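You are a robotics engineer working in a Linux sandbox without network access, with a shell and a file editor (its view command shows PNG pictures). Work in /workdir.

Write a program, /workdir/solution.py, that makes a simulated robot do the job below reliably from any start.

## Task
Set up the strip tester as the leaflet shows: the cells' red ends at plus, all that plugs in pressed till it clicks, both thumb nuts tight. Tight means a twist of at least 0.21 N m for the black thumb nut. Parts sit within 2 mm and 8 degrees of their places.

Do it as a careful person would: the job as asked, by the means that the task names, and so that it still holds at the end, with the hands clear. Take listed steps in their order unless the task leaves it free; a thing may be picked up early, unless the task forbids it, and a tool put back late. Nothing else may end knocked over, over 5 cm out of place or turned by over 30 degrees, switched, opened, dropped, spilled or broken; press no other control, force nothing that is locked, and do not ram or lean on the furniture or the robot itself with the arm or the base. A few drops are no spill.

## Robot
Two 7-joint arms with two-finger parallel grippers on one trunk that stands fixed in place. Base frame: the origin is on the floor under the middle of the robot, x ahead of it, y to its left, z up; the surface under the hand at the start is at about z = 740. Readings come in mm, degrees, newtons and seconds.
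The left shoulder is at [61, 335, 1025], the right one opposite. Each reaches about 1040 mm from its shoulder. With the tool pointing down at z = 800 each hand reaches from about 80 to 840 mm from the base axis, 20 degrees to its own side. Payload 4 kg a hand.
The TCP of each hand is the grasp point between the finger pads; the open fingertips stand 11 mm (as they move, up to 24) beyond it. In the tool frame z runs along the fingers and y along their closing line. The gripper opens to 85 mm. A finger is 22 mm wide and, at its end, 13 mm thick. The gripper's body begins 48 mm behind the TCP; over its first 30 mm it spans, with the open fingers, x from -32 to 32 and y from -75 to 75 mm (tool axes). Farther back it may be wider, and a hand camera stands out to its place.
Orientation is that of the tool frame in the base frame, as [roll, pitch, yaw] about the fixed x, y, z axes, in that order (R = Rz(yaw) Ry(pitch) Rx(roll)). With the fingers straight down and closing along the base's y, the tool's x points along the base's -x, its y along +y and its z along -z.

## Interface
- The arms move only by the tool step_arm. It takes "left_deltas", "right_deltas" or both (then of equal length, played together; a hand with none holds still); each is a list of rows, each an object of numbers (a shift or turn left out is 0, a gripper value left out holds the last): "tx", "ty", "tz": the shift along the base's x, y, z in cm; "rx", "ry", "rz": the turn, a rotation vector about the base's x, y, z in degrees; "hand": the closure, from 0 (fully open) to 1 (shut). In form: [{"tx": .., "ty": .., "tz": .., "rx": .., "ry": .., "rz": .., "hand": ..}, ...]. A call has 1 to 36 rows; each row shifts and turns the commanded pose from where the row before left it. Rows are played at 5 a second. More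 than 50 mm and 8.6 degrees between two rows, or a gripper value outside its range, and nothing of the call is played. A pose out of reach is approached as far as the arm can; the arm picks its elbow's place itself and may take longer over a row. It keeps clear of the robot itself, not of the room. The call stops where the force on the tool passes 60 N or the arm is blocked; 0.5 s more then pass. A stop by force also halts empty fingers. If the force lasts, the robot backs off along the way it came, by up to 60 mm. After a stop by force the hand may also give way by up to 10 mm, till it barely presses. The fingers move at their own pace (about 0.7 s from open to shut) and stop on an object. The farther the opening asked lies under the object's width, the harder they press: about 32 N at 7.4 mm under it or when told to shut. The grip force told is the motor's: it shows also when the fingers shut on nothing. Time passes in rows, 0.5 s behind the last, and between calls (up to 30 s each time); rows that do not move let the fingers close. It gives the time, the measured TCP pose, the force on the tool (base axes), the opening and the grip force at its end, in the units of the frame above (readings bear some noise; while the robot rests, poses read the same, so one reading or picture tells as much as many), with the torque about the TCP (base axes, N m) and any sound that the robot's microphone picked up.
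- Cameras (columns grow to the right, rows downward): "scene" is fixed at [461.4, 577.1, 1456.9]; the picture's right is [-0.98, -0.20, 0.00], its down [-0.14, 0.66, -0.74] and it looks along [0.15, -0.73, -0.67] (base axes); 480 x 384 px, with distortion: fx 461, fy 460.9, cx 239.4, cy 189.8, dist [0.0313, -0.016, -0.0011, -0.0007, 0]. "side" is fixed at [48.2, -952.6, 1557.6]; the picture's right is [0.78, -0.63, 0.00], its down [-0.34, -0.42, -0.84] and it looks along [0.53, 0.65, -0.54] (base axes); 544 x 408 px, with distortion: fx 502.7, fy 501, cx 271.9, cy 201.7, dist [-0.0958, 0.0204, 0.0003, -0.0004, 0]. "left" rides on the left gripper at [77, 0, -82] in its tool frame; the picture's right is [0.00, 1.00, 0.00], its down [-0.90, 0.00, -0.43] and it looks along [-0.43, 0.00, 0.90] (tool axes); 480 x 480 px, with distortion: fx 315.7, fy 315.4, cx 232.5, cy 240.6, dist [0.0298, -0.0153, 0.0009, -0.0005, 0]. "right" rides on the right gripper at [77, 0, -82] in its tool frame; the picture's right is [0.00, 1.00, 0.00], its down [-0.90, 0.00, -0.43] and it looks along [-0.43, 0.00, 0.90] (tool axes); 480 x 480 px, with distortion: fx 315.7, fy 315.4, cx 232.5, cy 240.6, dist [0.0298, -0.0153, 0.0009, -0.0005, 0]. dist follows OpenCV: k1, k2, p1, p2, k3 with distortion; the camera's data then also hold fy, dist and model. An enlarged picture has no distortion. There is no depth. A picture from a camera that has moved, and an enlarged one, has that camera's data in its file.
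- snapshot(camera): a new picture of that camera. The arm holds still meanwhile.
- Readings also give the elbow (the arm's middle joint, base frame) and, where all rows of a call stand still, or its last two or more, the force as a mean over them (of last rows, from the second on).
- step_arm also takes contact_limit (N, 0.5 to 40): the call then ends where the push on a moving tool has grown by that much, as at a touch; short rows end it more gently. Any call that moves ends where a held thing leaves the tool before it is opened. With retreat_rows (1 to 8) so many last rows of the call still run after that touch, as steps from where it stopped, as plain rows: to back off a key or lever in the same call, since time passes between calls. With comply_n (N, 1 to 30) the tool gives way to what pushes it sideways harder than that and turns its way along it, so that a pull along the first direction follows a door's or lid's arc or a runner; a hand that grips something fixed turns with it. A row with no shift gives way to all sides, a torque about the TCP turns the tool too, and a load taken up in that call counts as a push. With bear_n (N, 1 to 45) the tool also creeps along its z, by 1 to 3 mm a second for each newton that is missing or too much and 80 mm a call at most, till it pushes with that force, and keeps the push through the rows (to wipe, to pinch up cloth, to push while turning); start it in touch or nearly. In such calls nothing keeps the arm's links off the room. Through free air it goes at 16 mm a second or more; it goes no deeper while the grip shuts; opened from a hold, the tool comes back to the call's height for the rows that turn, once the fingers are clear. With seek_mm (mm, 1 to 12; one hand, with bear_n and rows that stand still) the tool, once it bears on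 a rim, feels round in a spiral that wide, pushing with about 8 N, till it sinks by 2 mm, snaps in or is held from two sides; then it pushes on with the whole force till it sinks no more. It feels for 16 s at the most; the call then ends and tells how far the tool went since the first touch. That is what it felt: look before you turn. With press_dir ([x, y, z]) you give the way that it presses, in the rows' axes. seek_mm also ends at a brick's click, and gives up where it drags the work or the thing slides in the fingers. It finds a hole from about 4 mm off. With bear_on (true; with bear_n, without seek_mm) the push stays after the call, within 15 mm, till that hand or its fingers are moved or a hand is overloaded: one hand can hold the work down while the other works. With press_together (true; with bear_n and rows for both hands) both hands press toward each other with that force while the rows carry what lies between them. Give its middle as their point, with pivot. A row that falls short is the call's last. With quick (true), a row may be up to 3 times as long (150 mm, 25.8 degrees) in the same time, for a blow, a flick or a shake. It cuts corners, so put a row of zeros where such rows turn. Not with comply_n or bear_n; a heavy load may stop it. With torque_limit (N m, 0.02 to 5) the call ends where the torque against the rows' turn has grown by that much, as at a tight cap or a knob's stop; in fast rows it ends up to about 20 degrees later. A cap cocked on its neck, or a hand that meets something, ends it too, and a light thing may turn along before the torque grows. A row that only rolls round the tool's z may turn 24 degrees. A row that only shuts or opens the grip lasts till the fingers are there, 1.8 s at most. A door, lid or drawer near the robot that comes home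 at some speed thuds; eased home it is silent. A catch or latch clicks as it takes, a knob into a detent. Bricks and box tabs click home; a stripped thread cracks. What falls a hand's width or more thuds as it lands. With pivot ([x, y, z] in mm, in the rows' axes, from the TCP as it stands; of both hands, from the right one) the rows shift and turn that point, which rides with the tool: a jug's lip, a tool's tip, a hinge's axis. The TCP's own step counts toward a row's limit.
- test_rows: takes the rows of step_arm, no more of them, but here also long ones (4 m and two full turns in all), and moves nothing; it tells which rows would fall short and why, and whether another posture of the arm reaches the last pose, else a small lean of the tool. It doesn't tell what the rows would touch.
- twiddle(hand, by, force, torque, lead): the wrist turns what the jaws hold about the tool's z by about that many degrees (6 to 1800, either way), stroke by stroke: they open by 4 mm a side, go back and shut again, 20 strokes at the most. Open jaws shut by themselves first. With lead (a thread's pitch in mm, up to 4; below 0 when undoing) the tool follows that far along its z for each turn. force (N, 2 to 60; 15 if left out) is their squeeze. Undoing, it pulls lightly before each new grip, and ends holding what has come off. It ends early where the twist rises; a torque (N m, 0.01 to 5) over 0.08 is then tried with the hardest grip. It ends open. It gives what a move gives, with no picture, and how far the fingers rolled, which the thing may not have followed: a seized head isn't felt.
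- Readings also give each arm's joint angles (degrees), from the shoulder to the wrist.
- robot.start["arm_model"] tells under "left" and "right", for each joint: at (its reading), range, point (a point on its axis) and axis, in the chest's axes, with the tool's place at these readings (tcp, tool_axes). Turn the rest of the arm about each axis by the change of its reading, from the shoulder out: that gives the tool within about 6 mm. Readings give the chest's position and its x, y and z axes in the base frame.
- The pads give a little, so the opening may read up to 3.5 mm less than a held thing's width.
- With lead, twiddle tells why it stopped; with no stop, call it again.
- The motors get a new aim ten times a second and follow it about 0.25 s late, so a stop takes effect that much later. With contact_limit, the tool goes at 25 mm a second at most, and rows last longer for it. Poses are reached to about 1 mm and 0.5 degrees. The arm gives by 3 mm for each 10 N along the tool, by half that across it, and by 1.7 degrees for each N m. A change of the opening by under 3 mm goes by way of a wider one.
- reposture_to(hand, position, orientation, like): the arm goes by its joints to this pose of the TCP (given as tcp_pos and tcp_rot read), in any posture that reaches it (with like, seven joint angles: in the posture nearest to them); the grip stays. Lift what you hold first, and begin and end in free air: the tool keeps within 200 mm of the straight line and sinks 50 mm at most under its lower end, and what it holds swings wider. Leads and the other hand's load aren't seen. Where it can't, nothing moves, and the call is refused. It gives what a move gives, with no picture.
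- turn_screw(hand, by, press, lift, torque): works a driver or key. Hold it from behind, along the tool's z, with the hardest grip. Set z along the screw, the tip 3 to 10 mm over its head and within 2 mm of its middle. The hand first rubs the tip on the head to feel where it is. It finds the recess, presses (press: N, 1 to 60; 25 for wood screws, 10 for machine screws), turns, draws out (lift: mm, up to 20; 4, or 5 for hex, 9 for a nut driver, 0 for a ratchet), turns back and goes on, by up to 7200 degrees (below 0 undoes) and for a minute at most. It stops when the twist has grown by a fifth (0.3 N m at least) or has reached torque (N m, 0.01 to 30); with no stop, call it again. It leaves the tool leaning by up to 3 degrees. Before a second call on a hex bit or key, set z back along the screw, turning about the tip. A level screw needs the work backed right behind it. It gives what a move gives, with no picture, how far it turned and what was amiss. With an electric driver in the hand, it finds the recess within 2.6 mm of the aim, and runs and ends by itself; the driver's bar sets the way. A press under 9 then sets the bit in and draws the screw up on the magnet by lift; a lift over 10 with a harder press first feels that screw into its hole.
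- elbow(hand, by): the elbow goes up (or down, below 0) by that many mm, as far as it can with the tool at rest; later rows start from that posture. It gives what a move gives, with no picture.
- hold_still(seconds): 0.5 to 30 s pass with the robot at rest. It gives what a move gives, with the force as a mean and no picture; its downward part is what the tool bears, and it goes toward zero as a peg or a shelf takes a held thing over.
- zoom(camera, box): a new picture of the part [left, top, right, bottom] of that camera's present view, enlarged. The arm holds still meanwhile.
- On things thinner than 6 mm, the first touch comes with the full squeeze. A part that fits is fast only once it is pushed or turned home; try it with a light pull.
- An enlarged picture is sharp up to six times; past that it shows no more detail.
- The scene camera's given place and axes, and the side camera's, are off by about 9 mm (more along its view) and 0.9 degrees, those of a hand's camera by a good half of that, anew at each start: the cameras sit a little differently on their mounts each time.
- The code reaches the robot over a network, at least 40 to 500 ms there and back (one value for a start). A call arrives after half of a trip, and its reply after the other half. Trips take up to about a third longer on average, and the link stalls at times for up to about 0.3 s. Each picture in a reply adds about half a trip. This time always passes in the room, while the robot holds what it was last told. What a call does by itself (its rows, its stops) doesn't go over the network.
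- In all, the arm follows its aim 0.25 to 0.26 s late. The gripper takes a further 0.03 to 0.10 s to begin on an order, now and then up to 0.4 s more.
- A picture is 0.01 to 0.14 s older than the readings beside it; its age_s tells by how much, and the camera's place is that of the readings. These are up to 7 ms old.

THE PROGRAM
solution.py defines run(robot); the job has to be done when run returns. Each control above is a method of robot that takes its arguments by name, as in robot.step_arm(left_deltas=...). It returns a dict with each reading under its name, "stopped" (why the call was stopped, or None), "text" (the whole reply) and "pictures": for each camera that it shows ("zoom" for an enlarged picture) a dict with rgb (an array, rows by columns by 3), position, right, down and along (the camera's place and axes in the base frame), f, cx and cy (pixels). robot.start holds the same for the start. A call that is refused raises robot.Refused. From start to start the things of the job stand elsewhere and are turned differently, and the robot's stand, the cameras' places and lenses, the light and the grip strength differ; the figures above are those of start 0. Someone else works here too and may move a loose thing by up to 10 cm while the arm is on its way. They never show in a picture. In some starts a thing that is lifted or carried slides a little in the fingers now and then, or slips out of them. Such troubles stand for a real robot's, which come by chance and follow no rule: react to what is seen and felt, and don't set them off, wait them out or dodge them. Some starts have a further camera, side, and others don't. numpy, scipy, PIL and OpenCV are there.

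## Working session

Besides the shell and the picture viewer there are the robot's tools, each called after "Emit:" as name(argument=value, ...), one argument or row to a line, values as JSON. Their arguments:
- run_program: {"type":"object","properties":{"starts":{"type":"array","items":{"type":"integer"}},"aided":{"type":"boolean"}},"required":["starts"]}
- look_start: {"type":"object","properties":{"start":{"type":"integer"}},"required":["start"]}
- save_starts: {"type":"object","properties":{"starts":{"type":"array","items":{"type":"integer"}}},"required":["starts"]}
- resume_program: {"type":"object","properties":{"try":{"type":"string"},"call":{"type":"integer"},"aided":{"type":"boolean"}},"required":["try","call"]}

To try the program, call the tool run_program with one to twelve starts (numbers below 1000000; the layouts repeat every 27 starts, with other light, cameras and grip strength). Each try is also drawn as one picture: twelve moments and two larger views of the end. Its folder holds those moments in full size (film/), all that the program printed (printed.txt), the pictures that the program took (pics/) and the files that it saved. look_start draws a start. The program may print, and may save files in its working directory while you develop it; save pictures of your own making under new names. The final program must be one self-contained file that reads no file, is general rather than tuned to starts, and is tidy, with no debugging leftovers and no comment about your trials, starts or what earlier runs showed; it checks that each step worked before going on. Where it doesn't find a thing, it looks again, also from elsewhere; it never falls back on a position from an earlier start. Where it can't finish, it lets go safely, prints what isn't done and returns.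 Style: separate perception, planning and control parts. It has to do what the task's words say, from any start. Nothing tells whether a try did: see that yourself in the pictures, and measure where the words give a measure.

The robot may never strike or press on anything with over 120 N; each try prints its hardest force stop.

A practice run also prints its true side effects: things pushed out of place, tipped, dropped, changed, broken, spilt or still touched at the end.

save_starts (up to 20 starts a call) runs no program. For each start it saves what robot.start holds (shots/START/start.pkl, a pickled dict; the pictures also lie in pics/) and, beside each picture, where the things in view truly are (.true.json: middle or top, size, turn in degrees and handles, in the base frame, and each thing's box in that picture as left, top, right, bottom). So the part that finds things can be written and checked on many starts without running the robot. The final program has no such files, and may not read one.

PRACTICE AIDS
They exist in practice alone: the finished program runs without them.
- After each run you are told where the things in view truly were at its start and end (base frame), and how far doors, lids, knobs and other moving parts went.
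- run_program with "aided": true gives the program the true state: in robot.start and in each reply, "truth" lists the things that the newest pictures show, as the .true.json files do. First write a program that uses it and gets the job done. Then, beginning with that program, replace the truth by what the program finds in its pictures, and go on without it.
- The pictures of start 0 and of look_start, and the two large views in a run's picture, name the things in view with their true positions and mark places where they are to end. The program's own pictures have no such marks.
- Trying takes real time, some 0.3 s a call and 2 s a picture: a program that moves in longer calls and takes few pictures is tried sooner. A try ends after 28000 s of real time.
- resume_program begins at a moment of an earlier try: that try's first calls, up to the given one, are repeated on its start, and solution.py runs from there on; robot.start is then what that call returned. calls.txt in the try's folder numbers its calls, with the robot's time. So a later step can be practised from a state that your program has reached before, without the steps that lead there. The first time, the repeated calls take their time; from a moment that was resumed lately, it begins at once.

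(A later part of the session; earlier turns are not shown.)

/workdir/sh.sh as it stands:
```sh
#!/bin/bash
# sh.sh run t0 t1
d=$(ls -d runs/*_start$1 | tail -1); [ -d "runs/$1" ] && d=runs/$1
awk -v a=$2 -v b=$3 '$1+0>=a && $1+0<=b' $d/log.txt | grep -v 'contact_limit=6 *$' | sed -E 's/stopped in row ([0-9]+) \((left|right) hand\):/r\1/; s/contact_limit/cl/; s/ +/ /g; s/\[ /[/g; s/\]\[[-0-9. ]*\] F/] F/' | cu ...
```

```bash
cd /workdir && ./sh.sh 243 100 420 200 | head -120; cat src/p7_bench.py
```

```text
 102.5 . travel L 4 [689.1 196.4 802.1] y37 l[24 18] e [-0.1 -0.6 -0.7] 0.2 F [-0.2 -0.9 -0.9] T [3 2 -2] w36.3/0 sw4 28,51,6,83,37,37,90 
 104.4 . slide L 5 [688.9 197.1 778.8] y37 l[24 18] e [-0.3 0.1 1.0] 0.2 F [-0.2 -0.5 0.8] T [-2 1 4] w36.3/0 sw5 cl=5 
 105.9 . take L 1 [689.0 197.3 778.7] y37 l[24 18] e [-0.1 0.2 0.5] 0.5 F [-0.7 0.7 -0.1] T [0 -2 -3] w0.0/27 sw4 
 108.2 . release L 5 [688.7 197.2 802.2] y37 l[24 18] e [-0.5 0.4 -0.3] 0.3 F [0.5 -0.5 -0.4] T [-2 -1 2] w35.8/0 sw3 
 108.2 SEARCH probe block [700.4 205.5 752.5]
 108.2 SCAN [700.4 205.5 760.0]
 112.0 . travel L 11 [699.4 205.0 968.9] y80 l[0 0] e [-0.8 0.5 0.6] 0.4 F [0.1 0.0 -0.6] T [-1 1 1] w85.1/0 sw8 9,54,-7,36,5,91,87 
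 115.2 . travel L 7 [627.0 246.6 950.2] y100 l[21 -12] e [-0.1 -0.3 -0.4] 0.3 F [-0.1 -0.5 0.1] T [-3 1 -1] w85.1/0 sw7 -6,28,-12,95,-8,36,82 
 118.9 . travel L 9 [640.3 311.1 927.9] y140 l[18 -31] e [0.4 0.0 -1.2] 0.2 F [-1.1 -0.1 -0.4] T [5 2 2] w85.1/0 sw11 -25,38,-16,88,-34,49,75 
 122.1 . travel L 7 [700.2 247.8 963.9] y120 l[0 -12] e [-0.7 -0.2 -0.0] 0.3 F [1.0 0.3 0.4] T [-1 1 1] w85.1/0 sw6 0,51,-4,43,-8,86,58 
 122.1 hunt#0 v19+4 r160 14s <probe block [725.7 274.7 752.5] t0 h29 s0.75>
 122.1 EXAMINE <probe block [725.7 274.7 752.5] t0 h29 s0.75>
 139.7 . travel L 7 [688.8 252.8 955.9] y100 l[10 6] e [0.4 0.7 -0.3] 0.1 F [-0.2 0.0 -1.2] T [-4 -2 1] w85.1/0 sw2 10,42,-0,63,9,66,66 
 142.3 . travel L 4 [652.2 315.8 943.4] y100 l[21 -12] e [-0.3 -0.3 0.3] 0.1 F [0.2 0.3 0.3] T [1 0 -2] w85.1/0 sw9 -16,32,-15,90,-8,40,90 
 145.9 . travel L 9 [665.9 380.9 921.5] y140 l[18 -31] e [0.7 0.6 -0.1] 0.3 F [-0.6 0.2 0.3] T [4 2 2] w85.1/0 sw12 -31,44,-16,78,-30,56,76 
 149.1 . travel L 7 [726.1 316.2 955.6] y120 l[0 -12] e [-0.1 -1.0 -0.8] 0.2 F [-0.7 -0.7 0.2] T [0 0 3] w85.1/0 sw7 -6,58,-5,31,-8,92,63 
 149.1 hunt#1 v23+4 r12 10s <probe block [725.4 274.9 752.5] t0 h29 s0.97>
 149.1 examine -> True
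 149.1 take -> None
 149.1 plan#1 1.1s
 149.1 TAKE <move 4.8 L <probe block [571.4 96.5 752.5] t0 h45 s0.76> pick [561.4 86.5 777.8] y45 l[21 21] w18 to [809.2 -37.1 775.0] fit>
 165.6 . travel L 16 [539.8 64.6 854.9] y45 l[21 21] e [-0.5 -0.7 0.1] 0.2 F [0.0 0.2 0.6] T [-1 1 1] w36.6/0 sw1 46,44,1,88,37,55,66 
 165.6 ~ sight probe block v27 s0.96 c1.00 [0.8 0.6 0.0][0.0 -0.0 1.3]
 168.2 . travel L 4 [562.5 86.8 801.6] y46 l[21 22] e [0.1 -0.2 -1.2] 0.1 F [-0.6 0.7 -0.1] T [-2 1 1] w36.6/0 sw0 43,49,2,88,39,49,65 
 170.1 . slide L 5 [562.9 86.4 778.0] y46 l[21 22] e [0.5 -0.6 0.2] 0.1 F [1.2 -0.5 -0.2] T [2 5 5] w35.9/0 sw1 cl=5 
 171.6 . take L 1 [562.9 86.3 778.4] y46 l[21 22] e [0.3 -0.4 0.5] 0.1 F [0.7 0.7 0.2] T [0 0 3] w18.3/34 sw2 
 173.1 . slide L 3 [562.5 86.4 784.0] y46 l[21 22] e [-0.2 -0.2 -0.1] 0.1 F [-0.1 0.9 1.1] T [-3 -1 -2] w18.3/34 sw1 cl=12 
 174.6 . slide L 3 [562.3 86.8 806.0] y46 l[21 22] e [-0.3 0.3 -0.1] 0.1 F [1.0 0.8 0.3] T [-2 1 0] w18.3/33 sw1 
 174.6 take -> <probe block [0.6 0.7 29.5] t150 h-180 s0.96>
 174.6 FIT L <probe block [0.6 0.7 29.5] t150 h-180 s0.96> [809.2 -37.1 775.0]
 179.0 . travel L 15 [793.9 -38.5 838.0] y0 l[30 0] e [-1.1 -1.4 -0.4] 0.3 F [-0.4 1.0 -1.4] T [-1 0 -1] w18.3/34 sw17 27,67,-18,40,40,53,130 
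 179.0 ~ inhand probe block v28 s0.95 [-0.4 -0.1 -0.7][-0.0 -0.2 -0.0]
 179.0 INSERT L <probe block [0.3 -0.1 28.8] t150 h180 s0.95> [795.2 -37.0 812.6] [809.2 -37.1 775.0]
 182.3 . slide L 4 [795.3 -36.6 823.3] y-0 l[30 0] e [0.1 0.4 -0.3] 0.3 F [-0.1 0.2 0.4] T [3 0 -1] w18.3/34 sw17 cl=4 
 184.7 . lower L 8 [795.7 -38.1 813.4] y0 l[30 0] e [0.5 -1.1 6.8] 0.3 F [0.5 -0.1 -1.3] T [-9 -9 2] w18.3/34 sw18 cl=4 STOP:r8 TOUCH HEARD:snap
 184.7 insert -> True
 186.8 . release L 4 [794.2 -37.8 829.9] y0 l[30 0] e [-1.5 0.3 1.5] 0.1 F [0.1 -0.4 -0.6] T [1 3 4] w36.5/0 sw18 
 189.5 . travel L 7 [764.7 -36.7 890.6] y-0 l[30 0] e [-0.6 0.3 0.9] 0.2 F [0.0 0.0 0.2] T [0 -2 0] w36.5/0 sw17 28,60,-18,47,40,54,129 
 189.5 ~ sight probe block v29 s0.97 c1.00 [1.1 -0.6 0.0][0.0 -0.0 -0.1]
 189.5 plan#2 8.5s
 189.5 TAKE <move 18.7 R <probe block [548.5 45.4 752.5] t0 h-2 s0.73> pick [547.9 30.7 775.8] y-92 l[2 40] w30 to [809.2 -58.1 775.0] fit>
 189.5 PARK L
 203.9 . park L 17 [379.2 470.8 1029.1] y70 l[0 0] e [-0.8 0.8 -0.9] 0.4 F [-0.1 0.0 0.6] T [-1 1 5] w36.5/0 sw3 
 203.9 park -> True
 208.3 . travel R 14 [545.5 -7.7 847.3] y-92 l[1 40] e [-1.0 0.1 0.6] 0.3 F [-0.2 -0.7 0.5] T [1 -2 -1] w48.4/0 sw38 -13,55,-48,95,-0,28,74 
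 208.3 ~ sight probe block v30 s1.00 c1.00 [-0.2 0.8 0.0][-0.0 0.0 -1.2]
 210.8 . travel R 4 [547.7 30.7 801.2] y-94 l[2 40] e [0.2 -0.8 0.4] 0.2 F [-0.4 0.3 0.6] T [0 2 1] w48.4/0 sw39 -7,60,-45,94,0,21,72 
 212.9 . slide R 6 [547.3 32.0 776.4] y-94 l[2 40] e [-0.2 0.5 0.6] 0.2 F [0.4 -0.7 -0.4] T [0 0 -3] w47.9/0 sw39 cl=5 
 214.9 . take R 1 [548.0 32.0 776.9] y-94 l[3 40] e [0.6 0.3 0.9] 0.2 F [0.5 -1.4 -0.7] T [1 1 2] w30.1/34 sw39 
 216.4 . slide R 3 [547.4 32.0 782.2] y-94 l[2 40] e [-0.2 0.2 -0.2] 0.0 F [0.0 0.2 -0.4] T [0 1 0] w30.1/34 sw39 cl=12 
 217.9 . slide R 3 [547.0 32.2 804.2] y-94 l[3 40] e [-0.5 0.3 -0.1] 0.1 F [-0.9 -0.4 -0.8] T [-1 -3 1] w30.1/34 sw38 
 217.9 take -> <probe block [-4.8 -0.6 27.8] t140 h90 s1.00>
 217.9 FIT R <probe block [-4.8 -0.6 27.8] t140 h90 s1.00> [809.2 -58.1 775.0]
 222.0 . travel R 13 [804.7 -72.4 849.7] y-88 l[5 40] e [-0.4 0.3 -0.7] 0.2 F [-0.7 1.0 0.6] T [1 5 1] w30.1/34 sw47 -1,80,-45,20,5,74,87 
 222.0 ~ inhand probe block v31 s0.99 [0.2 0.1 0.0][0.1 -0.5 0.1]
 222.0 INSERT R <probe block [-4.6 0.1 27.9] t139 h90 s0.99> [804.9 -73.1 811.3] [809.2 -58.1 775.0]
 224.9 . slide R 7 [804.6 -73.4 821.6] y-88 l[6 41] e [-0.3 -0.3 -0.7] 0.2 F [0.2 0.1 -0.2] T [1 4 1] w30.1/34 sw47 cl=4 
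 227.3 . lower R 8 [805.6 -73.4 813.1] y-88 l[6 41] e [0.7 -0.3 7.8] 0.1 F [0.2 -0.3 0.7] T [2 3 0] w30.1/33 sw49 cl=4 STOP:r8 TOUCH
 235.4 . seek R 3 [804.5 -74.3 812.9] y-88 l[7 42] e [-1.1 -0.9 -0.2] 1.6 F [1.9 0.2 0.7] T [7 2 1] w30.1/34 sw48 bear_n=10 seek_mm=4 STOP:r3 it sank and bears again, or is held from two sides; the co
 237.5 . slide R 6 [804.8 -74.2 812.6] y-88 l[7 43] e [0.3 0.1 8.1] 0.3 F [-0.5 -0.2 9.6] T [8 9 -2] w30.1/34 sw48 cl=16 
 237.5 insert -> False
 239.6 . slide R 6 [804.2 -73.9 830.4] y-88 l[5 41] e [-0.7 -0.8 -5.9] 0.5 F [-0.5 0.3 0.5] T [-3 5 4] w30.1/34 sw49 
 241.4 . travel R 3 [805.3 -73.4 850.3] y-87 l[5 41] e [0.2 -0.3 0.1] 0.5 F [-0.5 -0.1 0.0] T [0 2 1] w30.1/34 sw49 -1,81,-45,17,4,76,88 
 241.4 ~ inhand probe block v32 s0.98 [0.1 0.1 -0.1][0.1 -0.1 0.1]
 241.4 INSERT R <probe block [-4.5 0.1 27.8] t139 h90 s0.98> [805.0 -73.1 811.2] [809.2 -58.1 775.0]
 244.5 . slide R 8 [804.4 -72.2 822.3] y-88 l[5 41] e [-0.6 0.9 0.1] 0.3 F [-0.2 0.0 0.8] T [-5 -4 0] w30.1/34 sw46 cl=4 
 246.9 . lower R 8 [805.2 -73.1 812.9] y-88 l[6 41] e [0.2 0.0 7.7] 0.3 F [0.2 0.1 1.0] T [3 -1 -1] w30.1/34 sw46 cl=4 STOP:r7 TOUCH
 264.4 . seek R 3 [805.2 -73.3 812.4] y-89 l[7 41] e [0.0 -0.2 -0.5] 1.3 F [-2.0 1.0 10.2] T [11 17 3] w30.1/34 sw44 bear_n=10 seek_mm=4 
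 266.4 . slide R 6 [805.8 -73.2 811.7] y-89 l[7 42] e [0.2 -0.5 9.6] 0.2 F [-6.7 -0.5 18.0] T [13 36 11] w30.1/34 sw47 cl=16 
 266.4 insert -> False
 268.7 . slide R 6 [803.6 -75.8 824.9] y-88 l[5 41] e [-1.4 -2.7 -11.3] 0.7 F [-0.1 0.1 0.0] T [-3 -1 -1] w30.1/34 sw45 
 268.7 SET_DOWN R <probe block [-4.5 0.1 27.8] t139 h90 s0.98> None
 274.0 . travel R 17 [703.4 180.4 806.9] y-88 l[5 41] e [1.1 -0.0 -0.6] 0.1 F [0.2 0.2 -0.8] T [-2 2 -4] w30.1/34 sw40 16,76,-39,39,2,46,71 
 277.7 . slide R 17 [702.7 180.3 776.6] y-88 l[5 41] e [0.4 -0.1 11.1] 0.1 F [0.1 -0.3 1.4] T [4 -2 1] w30.1/34 sw39 cl=3 STOP:r14 TOUCH
 279.9 . release R 4 [700.9 179.7 791.5] y-88 l[5 41] e [-0.2 -0.6 -0.0] 0.1 F [-0.5 0.2 1.0] T [1 0 0] w47.8/0 sw39 
 279.9 EXAMINE <probe block [705.4 194.9 752.7] t6 h-0 s1.00> 35
 283.1 . travel R 8 [706.1 72.6 921.3] y-80 l[0 36] e [0.8 -0.7 -0.5] 0.3 F [0.5 -0.4 -0.1] T [2 -1 0] w84.8/0 sw38 9,66,-40,36,3,67,77 
 286.7 . travel R 8 [631.9 153.3 943.9] y-60 l[21 12] e [0.3 -0.1 0.9] 0.2 F [0.1 -0.3 -0.3] T [0 1 -2] w84.8/0 sw19 34,51,-21,53,27,56,65 
 290.0 . travel R 7 [631.5 153.3 943.9] y-100 l[21 12] e [-0.7 -0.2 0.7] 0.2 F [-0.3 -0.8 -0.6] T [-2 -4 0] w84.8/0 sw12 37,50,-13,54,19,54,29 
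 293.4 . travel R 8 [664.7 121.4 943.4] y-140 l[12 21] e [0.9 -0.7 0.0] 0.1 F [0.5 -0.4 0.2] T [-2 -1 0] w84.8/0 sw13 27,53,-15,48,1,58,6 
 293.4 hunt#2 v33+4 r35 10s <probe block [706.1 194.5 753.1] t3 h0 s0.93>
 293.4 examine -> True
 293.4 plan#3 8.4s
 293.4 TAKE <move 17.2 R <probe block [706.1 194.5 753.1] t3 h0 s0.93> pick [704.8 179.6 776.1] y-88 l[3 41] w30 to [809.2 -58.1 775.0] fit>
 316.3 . travel R 11 [702.5 140.3 846.3] y-88 l[3 41] e [0.1 -0.2 -0.3] 0.2 F [0.1 -0.1 -0.9] T [6 -3 2] w48.1/0 sw39 12,72,-40,41,1,52,71 
 316.3 ~ sight probe block v37 s0.98 c1.00 [0.4 0.1 0.0][-0.0 0.0 -0.7]
 318.9 . travel R 4 [703.4 180.0 800.8] y-89 l[3 41] e [-0.1 0.3 -0.3] 0.2 F [0.1 -0.1 -0.6] T [1 1 -2] w48.1/0 sw39 17,78,-38,34,1,51,71 
 320.8 . slide R 5 [704.7 179.7 775.5] y-89 l[3 41] e [-0.3 0.0 -0.6] 0.3 F [-0.4 0.2 0.5] T [-1 0 -1] w48.1/0 sw40 cl=5 
 322.2 . take R 1 [704.7 179.4 775.7] y-89 l[3 41] e [-0.2 -0.3 -0.2] 0.2 F [-0.4 1.0 -0.1] T [-2 3 3] w30.2/34 sw40 
 323.9 . slide R 3 [704.6 180.0 781.9] y-89 l[3 41] e [-0.2 0.4 0.1] 0.1 F [0.3 -0.1 0.7] T [4 2 -2] w30.2/34 sw39 cl=12 
 325.4 . slide R 3 [704.7 179.7 803.7] y-89 l[3 40] e [-0.0 -0.0 -0.1] 0.1 F [-0.2 0.1 -0.3] T [3 1 -3] w30.2/34 sw40 
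 325.4 take -> <probe block [-3.2 0.2 27.1] t140 h90 s0.98>
 325.4 FIT R <probe block [-3.2 0.2 27.1] t140 h90 s0.98> [809.2 -58.1 775.0]
 329.7 . travel R 15 [806.6 -74.5 848.5] y-88 l[5 41] e [1.3 -1.0 -0.3] 0.2 F [-0.1 -0.2 -0.5] T [2 2 0] w30.2/34 sw45 -1,80,-42,18,1,75,88 
 329.7 ~ inhand probe block v38 s0.99 [0.2 0.3 0.1][0.4 -1.2 -0.0]
 329.7 INSERT R <probe block [-3.0 0.3 27.3] t139 h90 s0.99> [804.9 -74.1 809.6] [809.2 -58.1 775.0]
 332.8 . slide R 8 [805.0 -73.3 821.2] y-88 l[6 42] e [0.1 0.8 0.6] 0.1 F [0.1 0.1 -0.5] T [-4 1 1] w30.2/34 sw47 cl=4 
 335.1 . lower R 8 [806.0 -74.0 811.0] y-88 l[6 42] e [1.1 0.1 7.4] 0.3 F [1.9 1.2 0.5] T [-9 16 0] w30.2/34 sw43 cl=4 STOP:r7 TOUCH HEARD:snap
 335.1 insert -> True
 337.3 . release R 4 [803.3 -74.5 826.6] y-88 l[5 42] e [-1.0 -0.5 0.7] 0.4 F [1.0 0.9 0.5] T [-2 1 1] w47.8/0 sw44 
 339.6 . travel R 5 [799.2 -113.2 879.2] y-88 l[6 41] e [-0.2 0.8 0.1] 0.4 F [-0.5 -0.6 -0.7] T [-1 -2 -1] w47.8/0 sw45 -6,76,-43,26,0,74,90 
 339.6 ~ sight probe block v39 s0.98 c1.00 [-0.2 0.3 0.0][0.0 0.0 1.0]
 339.6 plan#4 8.3s
 339.6 TAKE <move 18.5 R <probe block [562.2 -80.8 752.5] t0 h157 s0.67> pick [567.3 -68.4 776.6] y-113 l[-12 -28] w30 to [809.2 -79.1 775.0] fit>
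 353.0 . travel R 14 [574.9 -44.0 853.6] y-112 l[-11 -28] e [-0.8 -0.9 0.1] 0.2 F [-0.7 0.7 -0.1] T [4 -2 0] w47.8/0 sw13 35,73,-8,22,23,111,32 
 353.0 ~ sight probe block v40 s0.93 c1.00 [0.4 -0.1 -0.0][-0.0 0.0 2.3]
 355.6 . travel R 4 [566.5 -68.8 801.4] y-110 l[-11 -28] e [-0.7 -0.4 -0.2] 0.3 F [-0.7 -0.1 -1.4] T [-1 1 -1] w47.8/0 sw10 33,70,-9,38,24,98,30 
 357.5 . slide R 5 [567.3 -68.6 776.7] y-110 l[-10 -28] e [0.1 -0.2 0.1] 0.2 F [-0.2 0.4 0.6] T [0 -1 1] w47.8/0 sw9 cl=5 
 358.9 . take R 1 [567.4 -68.5 776.7] y-110 l[-10 -28] e [0.2 -0.0 0.1] 0.1 F [-0.4 -0.6 0.5] T [1 2 -1] w30.3/33 sw9 
 360.4 . slide R 3 [567.8 -68.7 783.1] y-110 l[-10 -28] e [0.5 -0.2 0.4] 0.1 F [-0.6 0.1 0.4] T [3 2 -3] w30.3/34 sw10 cl=12 
 361.9 . slide R 3 [567.5 -68.8 805.0] y-110 l[-10 -28] e [-0.0 -0.2 0.2] 0.1 F [0.3 -0.2 -0.4] T [0 -3 1] w30.3/34 sw12 
 361.9 take -> <probe block [0.5 -0.3 27.6] t150 h-90 s0.93>
 361.9 FIT R <probe block [0.5 -0.3 27.6] t150 h-90 s0.93> [809.2 -79.1 775.0]
 371.9 . travel R 37 [805.2 -92.7 849.5] y92 l[6 31] e [0.2 0.2 -0.6] 0.1 F [0.6 0.3 -0.2] T [0 -2 -1] w30.3/34 sw11 5,75,-8,20,-23,76,-91 
 371.9 ~ inhand probe block v41 s0.85 [0.2 0.1 -0.0][0.1 -0.1 0.0]
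 371.9 INSERT R <probe block [0.7 0.1 27.6] t150 h-90 s0.85> [805.1 -92.7 811.4] [809.2 -79.1 775.0]
 375.7 . slide R 7 [805.1 -92.7 821.5] y92 l[6 31] e [-0.0 0.0 -0.9] 0.2 F [-0.3 -0.1 0.3] T [-4 0 0] w30.3/34 sw10 cl=4 
 378.2 . lower R 8 [805.6 -92.9 812.8] y92 l[6 31] e [0.5 -0.2 7.4] 0.2 F [0.7 -0.9 0.4] T [4 4 2] w30.3/34 sw11 cl=4 STOP:r8 TOUCH
 395.8 . seek R 3 [803.6 -93.7 812.5] y91 l[8 32] e [-2.0 -0.8 -0.3] 2.5 F [4.0 -0.7 9.9] T [5 -7 -5] w30.3/34 sw13 bear_n=10 seek_mm=4 
 397.8 . slide R 6 [804.3 -93.7 811.8] y91 l[8 32] e [1.1 -0.8 9.8] 0.3 F [-0.1 -1.7 16.5] T [10 16 1] w30.3/33 sw13 cl=16 
# How far to each side of the tester its kit is laid out, and how far the survey sees.
KIT_WIDTH, SURVEY_WIDTH = 395, 480


def stereo_points(a, b, nearest=110.0, focal=260.0, size=520, band=65, margin=15):
    """Points in space that two views, taken side by side, both show. They are matched in overlapping bands of rows."""
    base = b.pose.p - a.pose.p
    down = unit(np.cross(a.pose.R[:, 2] + b.pose.R[:, 2], base))
    axes = np.c_[unit(base), down, np.cross(unit(base), down)]
    span = 16 * int(focal * np.linalg.norm(base) / nearest / 16 + 1)
    matcher = cv2.StereoSGBM_create(0, span, 3, 216, 864, 1, 31, 12, 60, 2, cv2.STEREO_SGBM_MODE_HH4)

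    def covariance(p, q):
        return cv2.blur(p * q, (9, 7)) - cv2.blur(p, (9, 7)) * cv2.blur(q, (9, 7))

    def points_in(top):
        u, v = np.float32(np.meshgrid(np.arange(size + span), np.arange(band + 2 * margin)))
        rays = np.dstack([(u - size / 2 - span) / focal, (v + top - margin - size / 2) / focal, np.ones_like(u)]) @ axes.T
        images, masks, greys = [], [], []
        for view in (a, b):
            pixels = view.project(view.pose.p + rays)
            images.append(view.sample(view.rgb, pixels))
            masks.append(cv2.erode(view.sample(view.clear, pixels, cv2.INTER_NEAREST), np.ones((7, 7))))
            greys.append(cv2.GaussianBlur(images[-1].mean(2, dtype=np.float32), (0, 0), 0.8))
        shift = matcher.compute(*images).astype(np.float32) / 16
        one, other = greys[0], cv2.remap(greys[1], u - shift, v, cv2.INTER_LINEAR)
        alike = covariance(one, other) / np.sqrt((covariance(one, one) + 4) * (covariance(other, other) + 4))
        shared = masks[0] & cv2.remap(masks[1], u - shift, v, cv2.INTER_NEAREST)
        sure = (shift > 5) & (shared > 0) & (alike > 0.85) & (np.abs(cv2.Sobel(one, -1, 1, 0)) > 24)
        sure[:margin] = sure[-margin:] = False
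        return a.pose.p + rays[sure] * focal * np.linalg.norm(base) / shift[sure, None]

    return np.vstack([points_in(top) for top in range(0, size, band)])


class Bench:
    """What is known to be on the table: the tester, fixtures, loose and fitted parts, and other clutter."""

    LOW, SIZE = np.array([-340, -620]), (760, 1240)

    def __init__(self, tester):
        self.tester = Part(TESTER, tester)
        self.fixtures, self.loose, self.fitted = [], [], []
        self.corner = np.round(tester.p[:2]).astype(int) + self.LOW
        self.clutter = np.zeros(self.SIZE, np.float32)
        self.extent = self.tester.corners[:, :2]

    @property
    def fixed(self):
        return [self.tester, *self.fixtures, *self.fitted]

    @property
    def solid(self):
        """The things whose shapes are known well."""
        return [self.tester, *self.fitted, *self.loose]

    @property
    def missing(self):
        """How many parts of each kind are neither fitted nor known to lie about."""
        wanted = collections.Counter(kind for step in LEAFLET for kind, _ in step)
        return wanted - collections.Counter(part.kind for part in self.fitted + self.loose)

    @property
    def strays(self):
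        """The loose parts that lie on the tester."""
        return [part for part in self.loose if (np.abs(self.tester.pose.local(part.pose.apply(part.kind.core)) - [0, 0, 60])
                                                < [72, 136, 60]).all(1).any()]

    def trust(self, part):
        """The score of a find, lessened where it lies so far aside that it may belong to other work."""
        return part.score * (1 if abs(self.tester.pose.local(part.centre)[1]) < KIT_WIDTH else 0.8)

    def cells(self, points):
        index = np.rint(points[..., :2] - self.corner).astype(np.int32)
        return np.clip(index[..., 0], 0, self.SIZE[0] - 1), np.clip(index[..., 1], 0, self.SIZE[1] - 1)

    def heights(self, things):
        """Map of the things' tops, one cell to a square millimetre."""
        heights = np.zeros(self.SIZE, np.float32)
        for thing in things:
            points = thing.tops
            np.maximum.at(heights, self.cells(points), points[:, 2])
        return heights

    def ground(self):
        """A function that gives the height of what a falling part would land on under some points."""
        heights = np.maximum(self.heights(self.fixed + self.loose), np.where(self.clutter > TABLE + 50, self.clutter, TABLE))
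        return lambda points: heights[self.cells(points)]

    def map_clutter(self, points):
        """Enter as obstacles the points that stand on the table in clusters and belong to no known thing."""
        points = points[(points[:, 2] > TABLE + 10) & (np.abs(points[:, :2] - self.corner - np.array(self.SIZE) / 2)
                                                       < np.array(self.SIZE) / 2).all(1)]
        points = points[cKDTree(points).query(points, [14])[0][:, 0] < 6]
        known = grown(self.heights(self.fixed + self.loose), 12)
        points = points[known[self.cells(points)] == 0]
        np.maximum.at(self.clutter, self.cells(points), points[:, 2])
        self.clutter = grown(self.clutter, 3)
        _, label, statistics, _ = cv2.connectedComponentsWithStats((self.clutter > 0).astype(np.uint8))
        self.clutter[statistics[label, cv2.CC_STAT_AREA] < 190] = 0
        self.clutter = cv2.erode(self.clutter, np.ones((5, 5)))
        # What stands tall behind the tester is taken to go on rising where the cameras lose sight of it.
        back = self.clutter[self.cells(self.tester.corners)[0].max():]
        rise = 2.0 * np.arange(len(back))[:, None]
        ramp = np.maximum.accumulate(np.where(back > TABLE + 50, back - rise, -np.inf)) + rise
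        ramp = cv2.morphologyEx(np.maximum(ramp, 0).astype(np.float32), cv2.MORPH_CLOSE, np.ones((1, 41)))
        np.maximum(back, np.minimum(ramp - 15, TABLE + 320), out=back)
        unseen = np.abs(np.arange(self.SIZE[1]) + self.LOW[1]) > SURVEY_WIDTH
        self.clutter[:, unseen] = np.maximum(self.clutter[:, unseen], TABLE + 130)

    def loosen(self, point):
        """Note that a plugged part near a point has come unlatched. The strip has to come off blocks that need a press."""
        for part in self.fitted:
            part.slack |= part.kind.clicks and np.linalg.norm(part.centre - point) < 60
        if any(part.kind is BLOCK and part.slack for part in self.fitted) and all(part.kind is not PLATE for part in self.fitted):
            self.loose += [part for part in self.fitted if part.kind is STRIP]
            self.fitted = [part for part in self.fitted if part.kind is not STRIP]

    def add_loose(self, parts):
        """Enter parts that were found, and take them out of the clutter."""
        self.loose += parts
        self.clutter[(grown(self.heights(parts), 12) > 0) & (self.clutter < TABLE + 50)] = 0
        self.extent = np.vstack([self.extent, *[part.centre[:2] for part in parts]])


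def grown(heights, radius, start=0):
    """A height map with everything on it widened by a radius; start is the radius that it has been widened by."""
    for step in range(start, radius):
        heights = cv2.dilate(heights, cv2.getStructuringElement(cv2.MORPH_RECT if step % 5 in (0, 3) else cv2.MORPH_CROSS, (3, 3)))
    return heights
```

```bash
cd /workdir && cat src/p3_kit.py src/p2_hand.py
```

```text
# ======================================================================================
# The kit: shapes of the tester and of its parts, and where the leaflet puts them
# ======================================================================================

TABLE = 740.0
DECK = TABLE + 34.0

# Places on the tester: x from its front to its back, y to the left, from the middle of the deck.
RAIL_X, ROW_X = 34.0, -44.0
SOCKETS = {"fuse": (ROW_X, -14), "relay": (ROW_X, -47), "green lamp": (ROW_X, -83), "red lamp": (ROW_X, -117)}
SLOTS = np.arange(-2.5, 3) * 21
POSTS = (-104, 104)
CELL_BAYS = (39.5, 105.5)
THREAD_PITCH = 1.25
NUT_TRAVEL = 7.5

HALF_TURNS = [(0, 0, 0), (0, 0, 180)]
ROUND = [(0, 0, angle) for angle in range(0, 360, 15)]


class Tint:
    """A range of colours: two colour differences and brightness, all relative to the tester's deck.

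    printed is the share of the surface that is covered with fine print.
    """

    def __init__(self, red_green, yellow_blue, brightness, printed=0.0):
        self.printed = printed
        self.low, self.high = np.array([red_green, yellow_blue, brightness], np.float32).T

    def likeness(self, colours):
        r, g, b = np.moveaxis(colours, -1, 0)
        light = (r + g + b) / 3
        features = ((r - g) / (light + 0.1), ((r + g) / 2 - b) / (light + 0.1), light)
        off = sum(np.maximum(np.maximum(low - f, f - high), 0) ** 2
                  for f, low, high in zip(features, self.low, self.high))
        return np.exp(-off / 0.1 ** 2)


class Pinch:
    """Two opposite faces that the fingers can hold: the axis between them and the box that they bound."""

    def __init__(self, axis, solid, slides=(-4, 0, 4)):
        self.axis, self.slides = axis, slides
        self.low, self.high = solid.corners.min(0), solid.corners.max(0)


class Kind:
    """A sort of part or fixture.

    tints pairs colour ranges with points inside it. turns are the rotations that leave it alike.
    tumbles are the ways that it may lie after a fall, perches those in which it may rest on a holder.
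    lead is how far it travels in its guide on the tester, and clicks whether it snaps home there.
    """

    def __init__(self, name, shape, tints=(), turns=HALF_TURNS, pinches=(), tumbles=(), perches=(),
                 lead=0.0, clicks=False):
        self.name, self.shape, self.pinches, self.lead, self.clicks = name, shape, pinches, lead, clicks
        self.tints = [(tint, np.array(points, float)) for tint, points in tints]
        self.turns = Pose.stack([Pose(R=turn(vector)) for vector in turns])
        main = shape.solids[0]
        self.core = np.vstack([main.centre + share * (main.corners[::len(main.corners) // 8] - main.centre) for share in (0.15, 0.5, 0.85)])
        self.body = spread_out(np.vstack([shape.corners, shape.points, self.core]), 48)
        self.gyration = np.sqrt(self.body.var(0).sum() - self.body.var(0))
        self.upright = self.resting((0, 0, 0))
        self.tumbles = [self.resting(vector) for vector in tumbles]
        self.perches = [self.resting(vector, lift) for vector, lift in perches]

    def swatches(self, eye):
        """Each tint with its points, and which of those no other solid of the part hides from an eye."""
        return [(tint, points, ~np.any([solid.hides(eye, points) & (solid.distance(points) > 0.1)
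                                        for solid in self.shape.solids[:2]], axis=0)) for tint, points in self.tints]

    def resting(self, vector, lift=0.0):
        """The pose, turned so, in which its lowest point is lift over the table and its middle over the origin."""
        R = turn(vector)
        return Pose([*-(R @ self.shape.centre)[:2], TABLE + lift - (self.shape.corners @ R[2]).min()], R)


def both_signs(*values):
    return list(itertools.product(*[(-value, value) for value in values]))


def lattice(x, y, z):
    return list(itertools.product(x, y, z))


def plug_in(name, body, plug, tint, pins=()):
    """A box on a plug."""
    x, y, _ = body.corners.max(0) - 3
    return Kind(name, Shape([body, plug, *pins]), [(tint, lattice((-x, 0, x), (-y, y), [body.centre[2]])), PLUG],
                pinches=[Pinch(0, body), Pinch(1, body)], tumbles=[(90, 0, 0), (0, 90, 0), (180, 0, 0)],
                lead=7, clicks=True)


def lamp(name, tint):
    """A dome on a plug."""
    body = lathe([(10.3, 7), (10.3, 17), (9.8, 20.1), (8.3, 22.9), (6.1, 25.1), (3.2, 26.5), (0.9, 27)], sides=24)
    return Kind(name, Shape([body, cylinder(7, (0, 7), sides=16)], creases=False),
                [(tint, lattice((-4, 4), (-4, 4), (12, 19))), PLUG], ROUND, [Pinch(1, box(0.1, 20, (7, 19)), (-6, 0, 6))],
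                [(90, 0, 0)], lead=7, clicks=True)


def wheel(name, radius, bore, height, tint, points, lead):
    """A cylinder with a bore, alike from both ends."""
    marks = circle(bore, height / 2) + circle(bore, -height / 2, facing=-1)
    flips = [turn_vector(turn(vector) @ turn([180, 0, 0])) for vector in ROUND]
    return Kind(name, Shape([cylinder(radius, (-height / 2, height / 2))], marks), [(tint, points)], ROUND + flips,
                [Pinch(1, box(0.1, 2 * radius, height), (-8, 0, 8))], [(90, 0, 0)], lead=lead)


WHITE = Tint((-0.08, 0.08), (-0.08, 0.12), (0.7, 2))
PLUG = (Tint((-0.3, 0.2), (-0.4, 0.2), (0, 0.55)), lattice((-4, 4), (-1, 1), [2.5]))

BLOCK = plug_in("probe block", box(30, 18, (7, 20)), box(21, 12, (0, 7)), Tint((0.25, 0.8), (0.15, 0.65), (0.2, 0.75)),
                [cylinder(1.25, (20, 25), at, 6) for at in both_signs(5.5, 4.5)])
RELAY = plug_in("relay", box(27.6, 19.8, (7.5, 36.8)), box(20, 14, (0, 7.5)), Tint((-0.7, -0.16), (-1.3, -0.42), (0.2, 0.8)))
FUSE = plug_in("fuse", box(23.6, 11.8, (7.5, 24.5)), box(17, 7, (0, 7.5)), Tint((0.05, 0.5), (0.55, 1.5), (0.3, 1.1)))
GREEN_LAMP = lamp("green lamp", Tint((-1.5, -0.55), (0, 0.6), (0.2, 0.8)))
RED_LAMP = lamp("red lamp", Tint((0.8, 2.2), (0.3, 1.2), (0.2, 0.8)))
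NUT = wheel("thumb nut", 13.8, 4.2, 15, Tint((-0.15, 0.15), (-0.15, 0.15), (0, 0.42)),
            lattice((-6, 6), (-6, 6), [0]), lead=8.5)
SLEEVE = wheel("spacer sleeve", 8.95, 5.3, 33, Tint((-0.3, 0.1), (-0.35, 0.15), (0.2, 1.5)),
               lattice((-4.5, 4.5), (-4.5, 4.5), [15]), lead=57)
STOP = Kind("end stop",
            Shape([box((-5, 14), 48, (0, 32)), *[box((-14, -5), y, (0, 32)) for y in ((-24, -17.5), (17.5, 24))]],
                  [edge for y in (-12, 12) for edge in circle(3.7, 32, (4.5, y)) + circle(3.7, 0, (4.5, y), -1)]),
            [(WHITE, lattice((0, 9), (-20, -4, 4, 20), [30]))], [(0, 0, 0)],
            [Pinch(1, box(28, 48, (0, 32))), Pinch(0, box((-5, 14), 12, (0, 32)), [0])],
            [(0, 90, 0), (0, -90, 0), (90, 0, 0), (-90, 0, 0), (180, 0, 0)], lead=9)
STRIP = Kind("sample strip",
             Shape([box(125, 34, (3.8, 5.4)), box(124, 28, (0, 3.8))],
                   [edge for x in SLOTS for edge in oblong(5.4, 6, 5.4, (x + 1, -3.9)) + oblong(3.2, 8, 5.4, (x - 8.3, -3.4))]
                   + [edge for x in SLOTS[1:] - 10.5 for edge in outline([(x, -15, 5.4), (x, 15, 5.4)])]),
             [(Tint((-0.12, 0.03), (-0.2, 0.03), (0.55, 1.3), 0.2), lattice(SLOTS, (3, 9), [5.4])),
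              (Tint((-0.2, 0.2), (-0.2, 0.2), (0, 0.55)), lattice(SLOTS + 1, [-3.9], [5.4]))], [(0, 0, 0)],
             [Pinch(1, box(124, 34, (0, 5.6)), range(-50, 51, 10))],
             perches=[((0, 0, 0), 12), ((0, 0, 0), 5), ((0, 9, 0), 0), ((0, -9, 0), 0), ((18, 0, 0), 0), ((-18, 0, 0), 0)],
             lead=6)
PLATE = Kind("press plate", Shape([box(238, 48, (0, 8))], [edge for x in POSTS for edge in circle(5, 8, (x, 0))]),
             [(Tint((-0.3, 0), (-0.3, 0.03), (0.5, 1.4)), lattice((-90, -45, 0, 45, 90), (-15, 15), [4]))],
             pinches=[Pinch(1, box(238, 48, (0, 8)), range(-60, 61, 15))],
             perches=[((0, 0, 0), 12), ((0, 4, 0), 0), ((26, 0, 0), 0)], lead=24)
CELL = Kind("cell", Shape([Solid(cylinder(7, (-25, 25), sides=24).corners[:, ::-1])]),
            [(Tint((-1.2, -0.35), (-0.6, -0.1), (0.2, 0.9)), lattice((-20, -10, 0, 7), (-2, 2), [0])),
             (Tint((0.6, 2.2), (0.2, 1.2), (0.2, 0.9)), lattice((17, 21), (-2, 2), [0]))],
            [(angle, 0, 0) for angle in range(0, 360, 15)], [Pinch(1, box(50, 14, 0.1), (-8, 0, 8))],
            perches=[((0, 0, 0), 4)], lead=11, clicks=True)

HOLDERS = [
    Kind("cell holder",
         Shape([box(90, 68, (0, 4)), *[box(4, 6, (4, 12), at[:2]) for at in lattice((-34.5, -15.5, 15.5, 34.5), (-20, 20), [0])]],
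               creases=False), [(WHITE, lattice((-40, 0, 40), (-30, 30), [4]))]),
    Kind("strip holder", Shape([box(40, 144, (0, 4)), box(12, 124, (4, 12))], creases=False),
         [(WHITE, lattice((-15, 15), (-68, 68), [4]))]),
    Kind("plate holder", Shape([box(32, 180, (0, 4)), *[box(30, 10, (4, 12), (0, y)) for y in (-60, 60)]], creases=False),
         [(Tint((-0.25, 0.08), (-0.25, 0.12), (0.6, 2)), lattice([0], (-75, -30, 30, 75), [4]))])]

# How the flat parts rest on their holders, where leaning fingers have room to take them.
SEATS = {(STRIP, HOLDERS[1]): [Pose([0, 0, 12], about_z(heading)) for heading in (90, -90)],
         (PLATE, HOLDERS[2]): [Pose([0, 0, 12], about_z(90))]}

TESTER_MARKS = Shape([box(148, 276, (-34, 0)), box(30.7, 125.8, (0, 8), (RAIL_X, 0)),
                      box(24.4, 14.5, (0, 8), SOCKETS["fuse"]), box(28.5, 22.5, (0, 8), SOCKETS["relay"]),
                      cylinder(11.9, (0, 8), SOCKETS["green lamp"]), cylinder(11.9, (0, 8), SOCKETS["red lamp"]),
                      *[box(21.8, 2.5, (0, 15.5), (ROW_X, y - 29.1)) for y in CELL_BAYS]], creases=False)
TESTER = Kind("tester", Shape([*TESTER_MARKS.solids,
                               *[box(24, 22, (-34, -28), (0, y)) for y in (-149, 149)],
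                               *[cylinder(4, (0, 57), (RAIL_X, y), 12) for y in POSTS],
                               *[cylinder(3, (0, 9), (RAIL_X + x, y), 8) for x, y in both_signs(12, 74.5)],
                               *[box(22, 60, (0, 3), (ROW_X, y)) for y in CELL_BAYS],
                               *[box(22, 2.5, (0, 15.5), (ROW_X, y + 28)) for y in CELL_BAYS],
                               *[box(4, 6, (0, 14), (ROW_X + x, bay + y)) for bay in CELL_BAYS for x, y in both_signs(8.5, 19)]],
                              spacing=6, creases=False))


def place(x, y, z, heading=0):
    return Pose([x, y, z], about_z(heading))


# The leaflet's steps in their order; each lists kinds and their places on the tester.
LEAFLET = [[(BLOCK, place(RAIL_X, y, 1)) for y in SLOTS],
           [(STOP, place(RAIL_X, 69.4 * side, 0, 90 * side)) for side in (-1, 1)],
           [(STRIP, place(RAIL_X, 0, 26, -90))],
           [(SLEEVE, place(RAIL_X, y, 16.5)) for y in POSTS],
           [(PLATE, place(RAIL_X, 0, 33, 90))],
           [(NUT, place(RAIL_X, y, 56)) for y in POSTS],
           [(CELL, place(ROW_X, y, 10, -90)) for y in CELL_BAYS],
           [(kind, place(*SOCKETS[kind.name], 1)) for kind in (FUSE, RELAY)],
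           [(kind, place(*SOCKETS[kind.name], 1)) for kind in (GREEN_LAMP, RED_LAMP)]]
# ======================================================================================
# The robot's hand and arms
# ======================================================================================

TOOL_DOWN = np.diag([-1.0, 1.0, -1.0])
CAMERA_MOUNT = Pose([77.0, 0.0, -81.5], about_z(90) @ turn([-25.44, 0, 0]))
PICTURE_SIZE = 480
FULL_OPENING = 85.0
PAD_HALF_WIDTH = 11.0


def fingertip(opening):
    """How far the fingertips stand beyond the TCP at this opening."""
    return np.sqrt(57.1 ** 2 - (opening / 2 - 4.9) ** 2) - 32.5


# Boxes in the tool frame, as ranges of x, y and z, that enclose the gripper's body, the wrist and the camera.
HAND_BOXES = [((-32, 32), (-40, 40), (-80, -49)), ((-38, 38), (-44, 44), (-150, -80)), ((-46, 46), (-46, 46), (-350, -135)),
              ((62, 100), (-15, 15), (-135, -78)), ((-54, 78), (-47, 47), (-168, -135)), ((-54, 62), (-40, 40), (-135, -82))]


def finger_boxes(opening, held=None):
    """Boxes that enclose the fingers. With held, they cover all positions between that width and the opening."""
    inner, outer = (opening if held is None else held) / 2, opening / 2
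    tip, back, knuckle = fingertip(2 * inner), fingertip(opening), outer + 33
    finger = [((-11, 11), (inner, outer + 7.5), (back - 38, tip)),
              ((-8, 8), (inner, outer + 13), (back - 38, tip - 3)),
              ((-14, 14), (inner, outer + 18), (back - 58, tip - 35)),
              ((-11, 11), (inner, knuckle), (back - 62, tip - 41)),
              ((-20, 20), (inner, outer + 16), (-90, tip - 41)),
              ((-14, 14), (30, (2 * knuckle + 70) / 3), (-70, tip - 52)),
              ((-14, 14), (30, (knuckle + 140) / 3), (-80, tip - 66)),
              ((-14, 14), (30, 70), (-100, tip - 80))]
    return finger + [(x, (-y[1], -y[0]), z) for x, y, z in finger]


@functools.lru_cache(maxsize=None)
def hand_points(opening, held=None):
    """Points on the hand's surface in the tool frame, and how much room each needs round it to cover the gaps."""
    boxes = np.array(HAND_BOXES + finger_boxes(opening, held), float)
    centres, halves = boxes.mean(2), np.ptp(boxes, axis=2) / 2
    points, pads = [], []
    for centre, half in zip(centres, halves):
        spacing = 3.7 if centre[2] + half[2] > 0 else 12.0 if centre[2] > -110 else 20.0
        grid = np.array(list(itertools.product(*[np.linspace(-1, 1, int(2 * h / spacing) + 2) for h in half])))
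        skin = centre + half * grid[np.abs(grid).max(1) == 1]
        skin = skin[~(np.abs(skin[:, None] - centres) < halves - 0.1).all(2).any(1)]
        points.append(skin)
        pads.append(np.full(len(skin), 0.0 if spacing < 4 else spacing / 2))
    return np.vstack(points), np.concatenate(pads)


def tool_axes(yaw, lean=(0.0, 0.0)):
    """Tool orientation from a yaw and from the degrees that the fingers lean toward +x and +y."""
    return turn([lean[1], -lean[0], 0]) @ about_z(yaw) @ TOOL_DOWN


def yaw_and_lean(R):
    lean = unit(R[:2, 2]) * angle_between(R[:, 2], -UP)
    return Pose(R=turn([lean[1], -lean[0], 0]).T @ R @ TOOL_DOWN).heading, lean


def in_rows(path, stride=46.0, swing=8.2):
    """The poses after the first, with more put between them where one row would be too long."""
    poses = []
    for a, b in zip(path, path[1:]):
        step = np.r_[b.p - a.p, turn_vector(b.R @ a.R.T)]
        count = int(max(np.linalg.norm(step[:3]) / stride, np.linalg.norm(step[3:]) / swing)) + 1
        poses += [a.nudged(step * k / count) for k in range(1, count + 1)]
    return poses


class Arm:
    """What one arm can reach, and its latest readings. shunned lists tool poses at which it has failed."""

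    LONGEST, SHORTEST = 727.0, 275.0
    HOME_JOINTS = [-23, 14, 0, 100, 0, 70, 133]

    def __init__(self, name, start):
        self.name = name
        self.side = 1.0 if name == "left" else -1.0
        model = start["arm_model"][name]
        joints = np.array(model["point"])
        self.shoulder = joints[1] + start["chest position"]
        self.upper = np.linalg.norm(joints[3] - joints[1])
        self.fore = np.linalg.norm(joints[5] - joints[3])
        self.hand = np.linalg.norm(model["tcp"] - joints[5])
        self.camera_offset = np.zeros(3)
        self.camera = CAMERA_MOUNT
        lens = start["pictures"][name]
        self.focal, self.principal = lens["f"], np.array([lens["cx"], lens["cy"]])
        self.white = None
        self.shunned = []
        self.home = Pose([380, self.side * 470, 1030], tool_axes(self.side * 70))
        self.read(start)
        self.aim = self.pose

    def read(self, reply):
        def value(key):
            return np.array(reply[f"{self.name}_{key}"], float)

        self.pose = Pose(value("tcp_pos"), Rotation.from_euler("xyz", value("tcp_rot"), degrees=True).as_matrix())
        self.opening = float(value("gripper_width"))
        self.squeeze = float(value("grip_force"))
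        self.force, self.torque = value("contact_force"), value("wrist_torque")
        self.joints, self.elbow = value("joint angles"), value("elbow")

    @property
    def give(self):
        """How far the force on the tool has pushed it from where it is told to be."""
        return 0.15 * (self.force + self.pose.R[:, 2] * (self.force @ self.pose.R[:, 2]))

    def settle(self, aim):
        """Update where the tool is told to be, from the last row's pose if the rows ran to their end."""
        felt = self.pose.shifted(-self.give * (np.linalg.norm(self.force) > 3))
        if aim is None or np.linalg.norm(aim.p - felt.p) > 3 or np.linalg.norm(turn_vector(aim.R @ felt.R.T)) > 1.5:
            self.aim = felt
        else:
            self.aim = aim.nudged(0.4 * np.r_[felt.p - aim.p, turn_vector(felt.R @ aim.R.T)])

    @property
    def swivel(self):
        """Degrees that the elbow stands turned away from its highest place."""
        along = unit(self.wrist(self.pose))
        elbow = self.elbow - self.shoulder
        return angle_between(elbow - (elbow @ along) * along, UP - along[2] * along)

    def wrist(self, pose):
        """The wrist's place, seen from the shoulder."""
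        return pose.p - self.hand * pose.R[..., 2] - self.shoulder

    @property
    def twisted(self):
        """Whether the wrist has flipped over or the elbow has sunk, so that plans for the usual posture don't hold."""
        return self.joints[5] < 0 or self.swivel > 70

    def posture(self, pose):
        """At tool poses, with the elbow up: shoulder-to-wrist distance, wrist bend and wrist roll.

        Also gives the part of the bend that lies in the arm's plane; the wrist flips over where that passes zero.
        """
        line = self.wrist(pose)
        stretch = np.linalg.norm(line, axis=-1, keepdims=True)
        along = line / stretch
        above = unit(UP - along[..., 2:] * along)
        cosine = np.clip((self.fore ** 2 + stretch ** 2 - self.upper ** 2) / (2 * self.fore * stretch), -1, 1)
        sine = np.sqrt(1 - cosine ** 2)
        x, y, z = np.einsum("...i,...ij->j...", along * cosine - above * sine, pose.R)
        inward = -((along * sine + above * cosine) * pose.R[..., 2]).sum(-1)
        return stretch[..., 0], *np.degrees([np.arccos(np.clip(z, -1, 1)), -self.side * np.arctan2(y, x), np.arctan2(inward, z)])

    def strain(self, pose):
        """How awkward tool poses are for this arm: 0 is easy, infinity is out of reach."""
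        stretch, bend, roll, crook = self.posture(pose)
        across = -self.side * (self.wrist(pose) + self.shoulder)[..., 1]
        possible = ((self.SHORTEST < stretch) & (stretch < self.LONGEST + 3) & (3 < crook) & (bend < 110)
                    & (np.abs(roll) < 165) & (across < 260))
        excess = [(stretch - 700) / 22, (340 - stretch) / 50, (28 - crook) / 10, (bend - 100) / 10,
                  (np.abs(roll) - 125) / 30, (across - 80) / 100]
        dislike = sum(np.clip(9 - np.linalg.norm(pose.p - other.p, axis=-1) / 20
                              - 12 * np.linalg.norm(pose.R - other.R, axis=(-2, -1)), 0, 6) for other in self.shunned)
        return np.where(possible, np.sum(np.maximum(excess, 0) ** 2, axis=0) + dislike, np.inf)

    def eased(self, pose, pivot):
        """Tool poses, tipped about a level axis through a point as far as is needed to reach them, and by how much."""
        tipped = 0.0
        for _ in range(3):
            line = self.wrist(pose)
            axis = unit(np.cross(line, UP))
            gain = -(np.cross(axis, line + self.shoulder - pivot) * unit(line)).sum(-1)
            angle = np.degrees(np.maximum(np.linalg.norm(line, axis=-1) - (self.LONGEST - 3), 0) / np.maximum(gain, 100))
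            pose = pose.swung(Rotation.from_rotvec(axis * angle[..., None], degrees=True).as_matrix(), pivot)
            tipped = tipped + angle
        return pose, tipped

    def drawn_in(self, pose):
        """The pose, moved level toward the shoulder as far as is needed to reach it."""
        line = self.wrist(pose)
        room = np.sqrt(max((self.LONGEST + 2) ** 2 - line[2] ** 2, 0.0))
        return pose.shifted(-unit(line * [1, 1, 0]) * max(np.linalg.norm(line[:2]) - room, 0.0))

    def glide(self, start, goal, roll):
        """Poses from start to goal, turning the way round that the wrist's range allows.

        roll is the wrist's roll at the start. Also gives the roll at the goal.
        """
        (yaw0, lean0), (yaw1, lean1) = yaw_and_lean(start.R), yaw_and_lean(goal.R)

        def between(swing, shares):
            return [Pose(start.p + t * (goal.p - start.p), tool_axes(yaw0 + t * swing, lean0 + t * (lean1 - lean0)))
                    for t in shares]

        swing = wrap(yaw1 - yaw0)
        rolls = self.posture(Pose.stack(between(swing, np.linspace(0, 1, 9))))[2]
        end = roll + wrap(rolls[0] - roll) + wrap(np.diff(rolls)).sum()
        swing -= self.side * 360 * round((rolls[-1] - end) / 360)
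        turning = abs(swing) + np.linalg.norm(lean1 - lean0)
        count = int(max(np.linalg.norm(goal.p - start.p) / 42, turning / 8)) + 1
        return between(swing, np.arange(1, count + 1) / count), rolls[-1]

    def legs(self, corners):
        """The ways from where the tool is to each corner in turn, kept within reach."""
        legs, start, roll = [], self.aim, self.joints[6]
        for corner in corners:
            poses, roll = self.glide(start, corner, roll)
            legs.append([start, *map(self.drawn_in, poses)])
            start = legs[-1][-1]
        return legs
```

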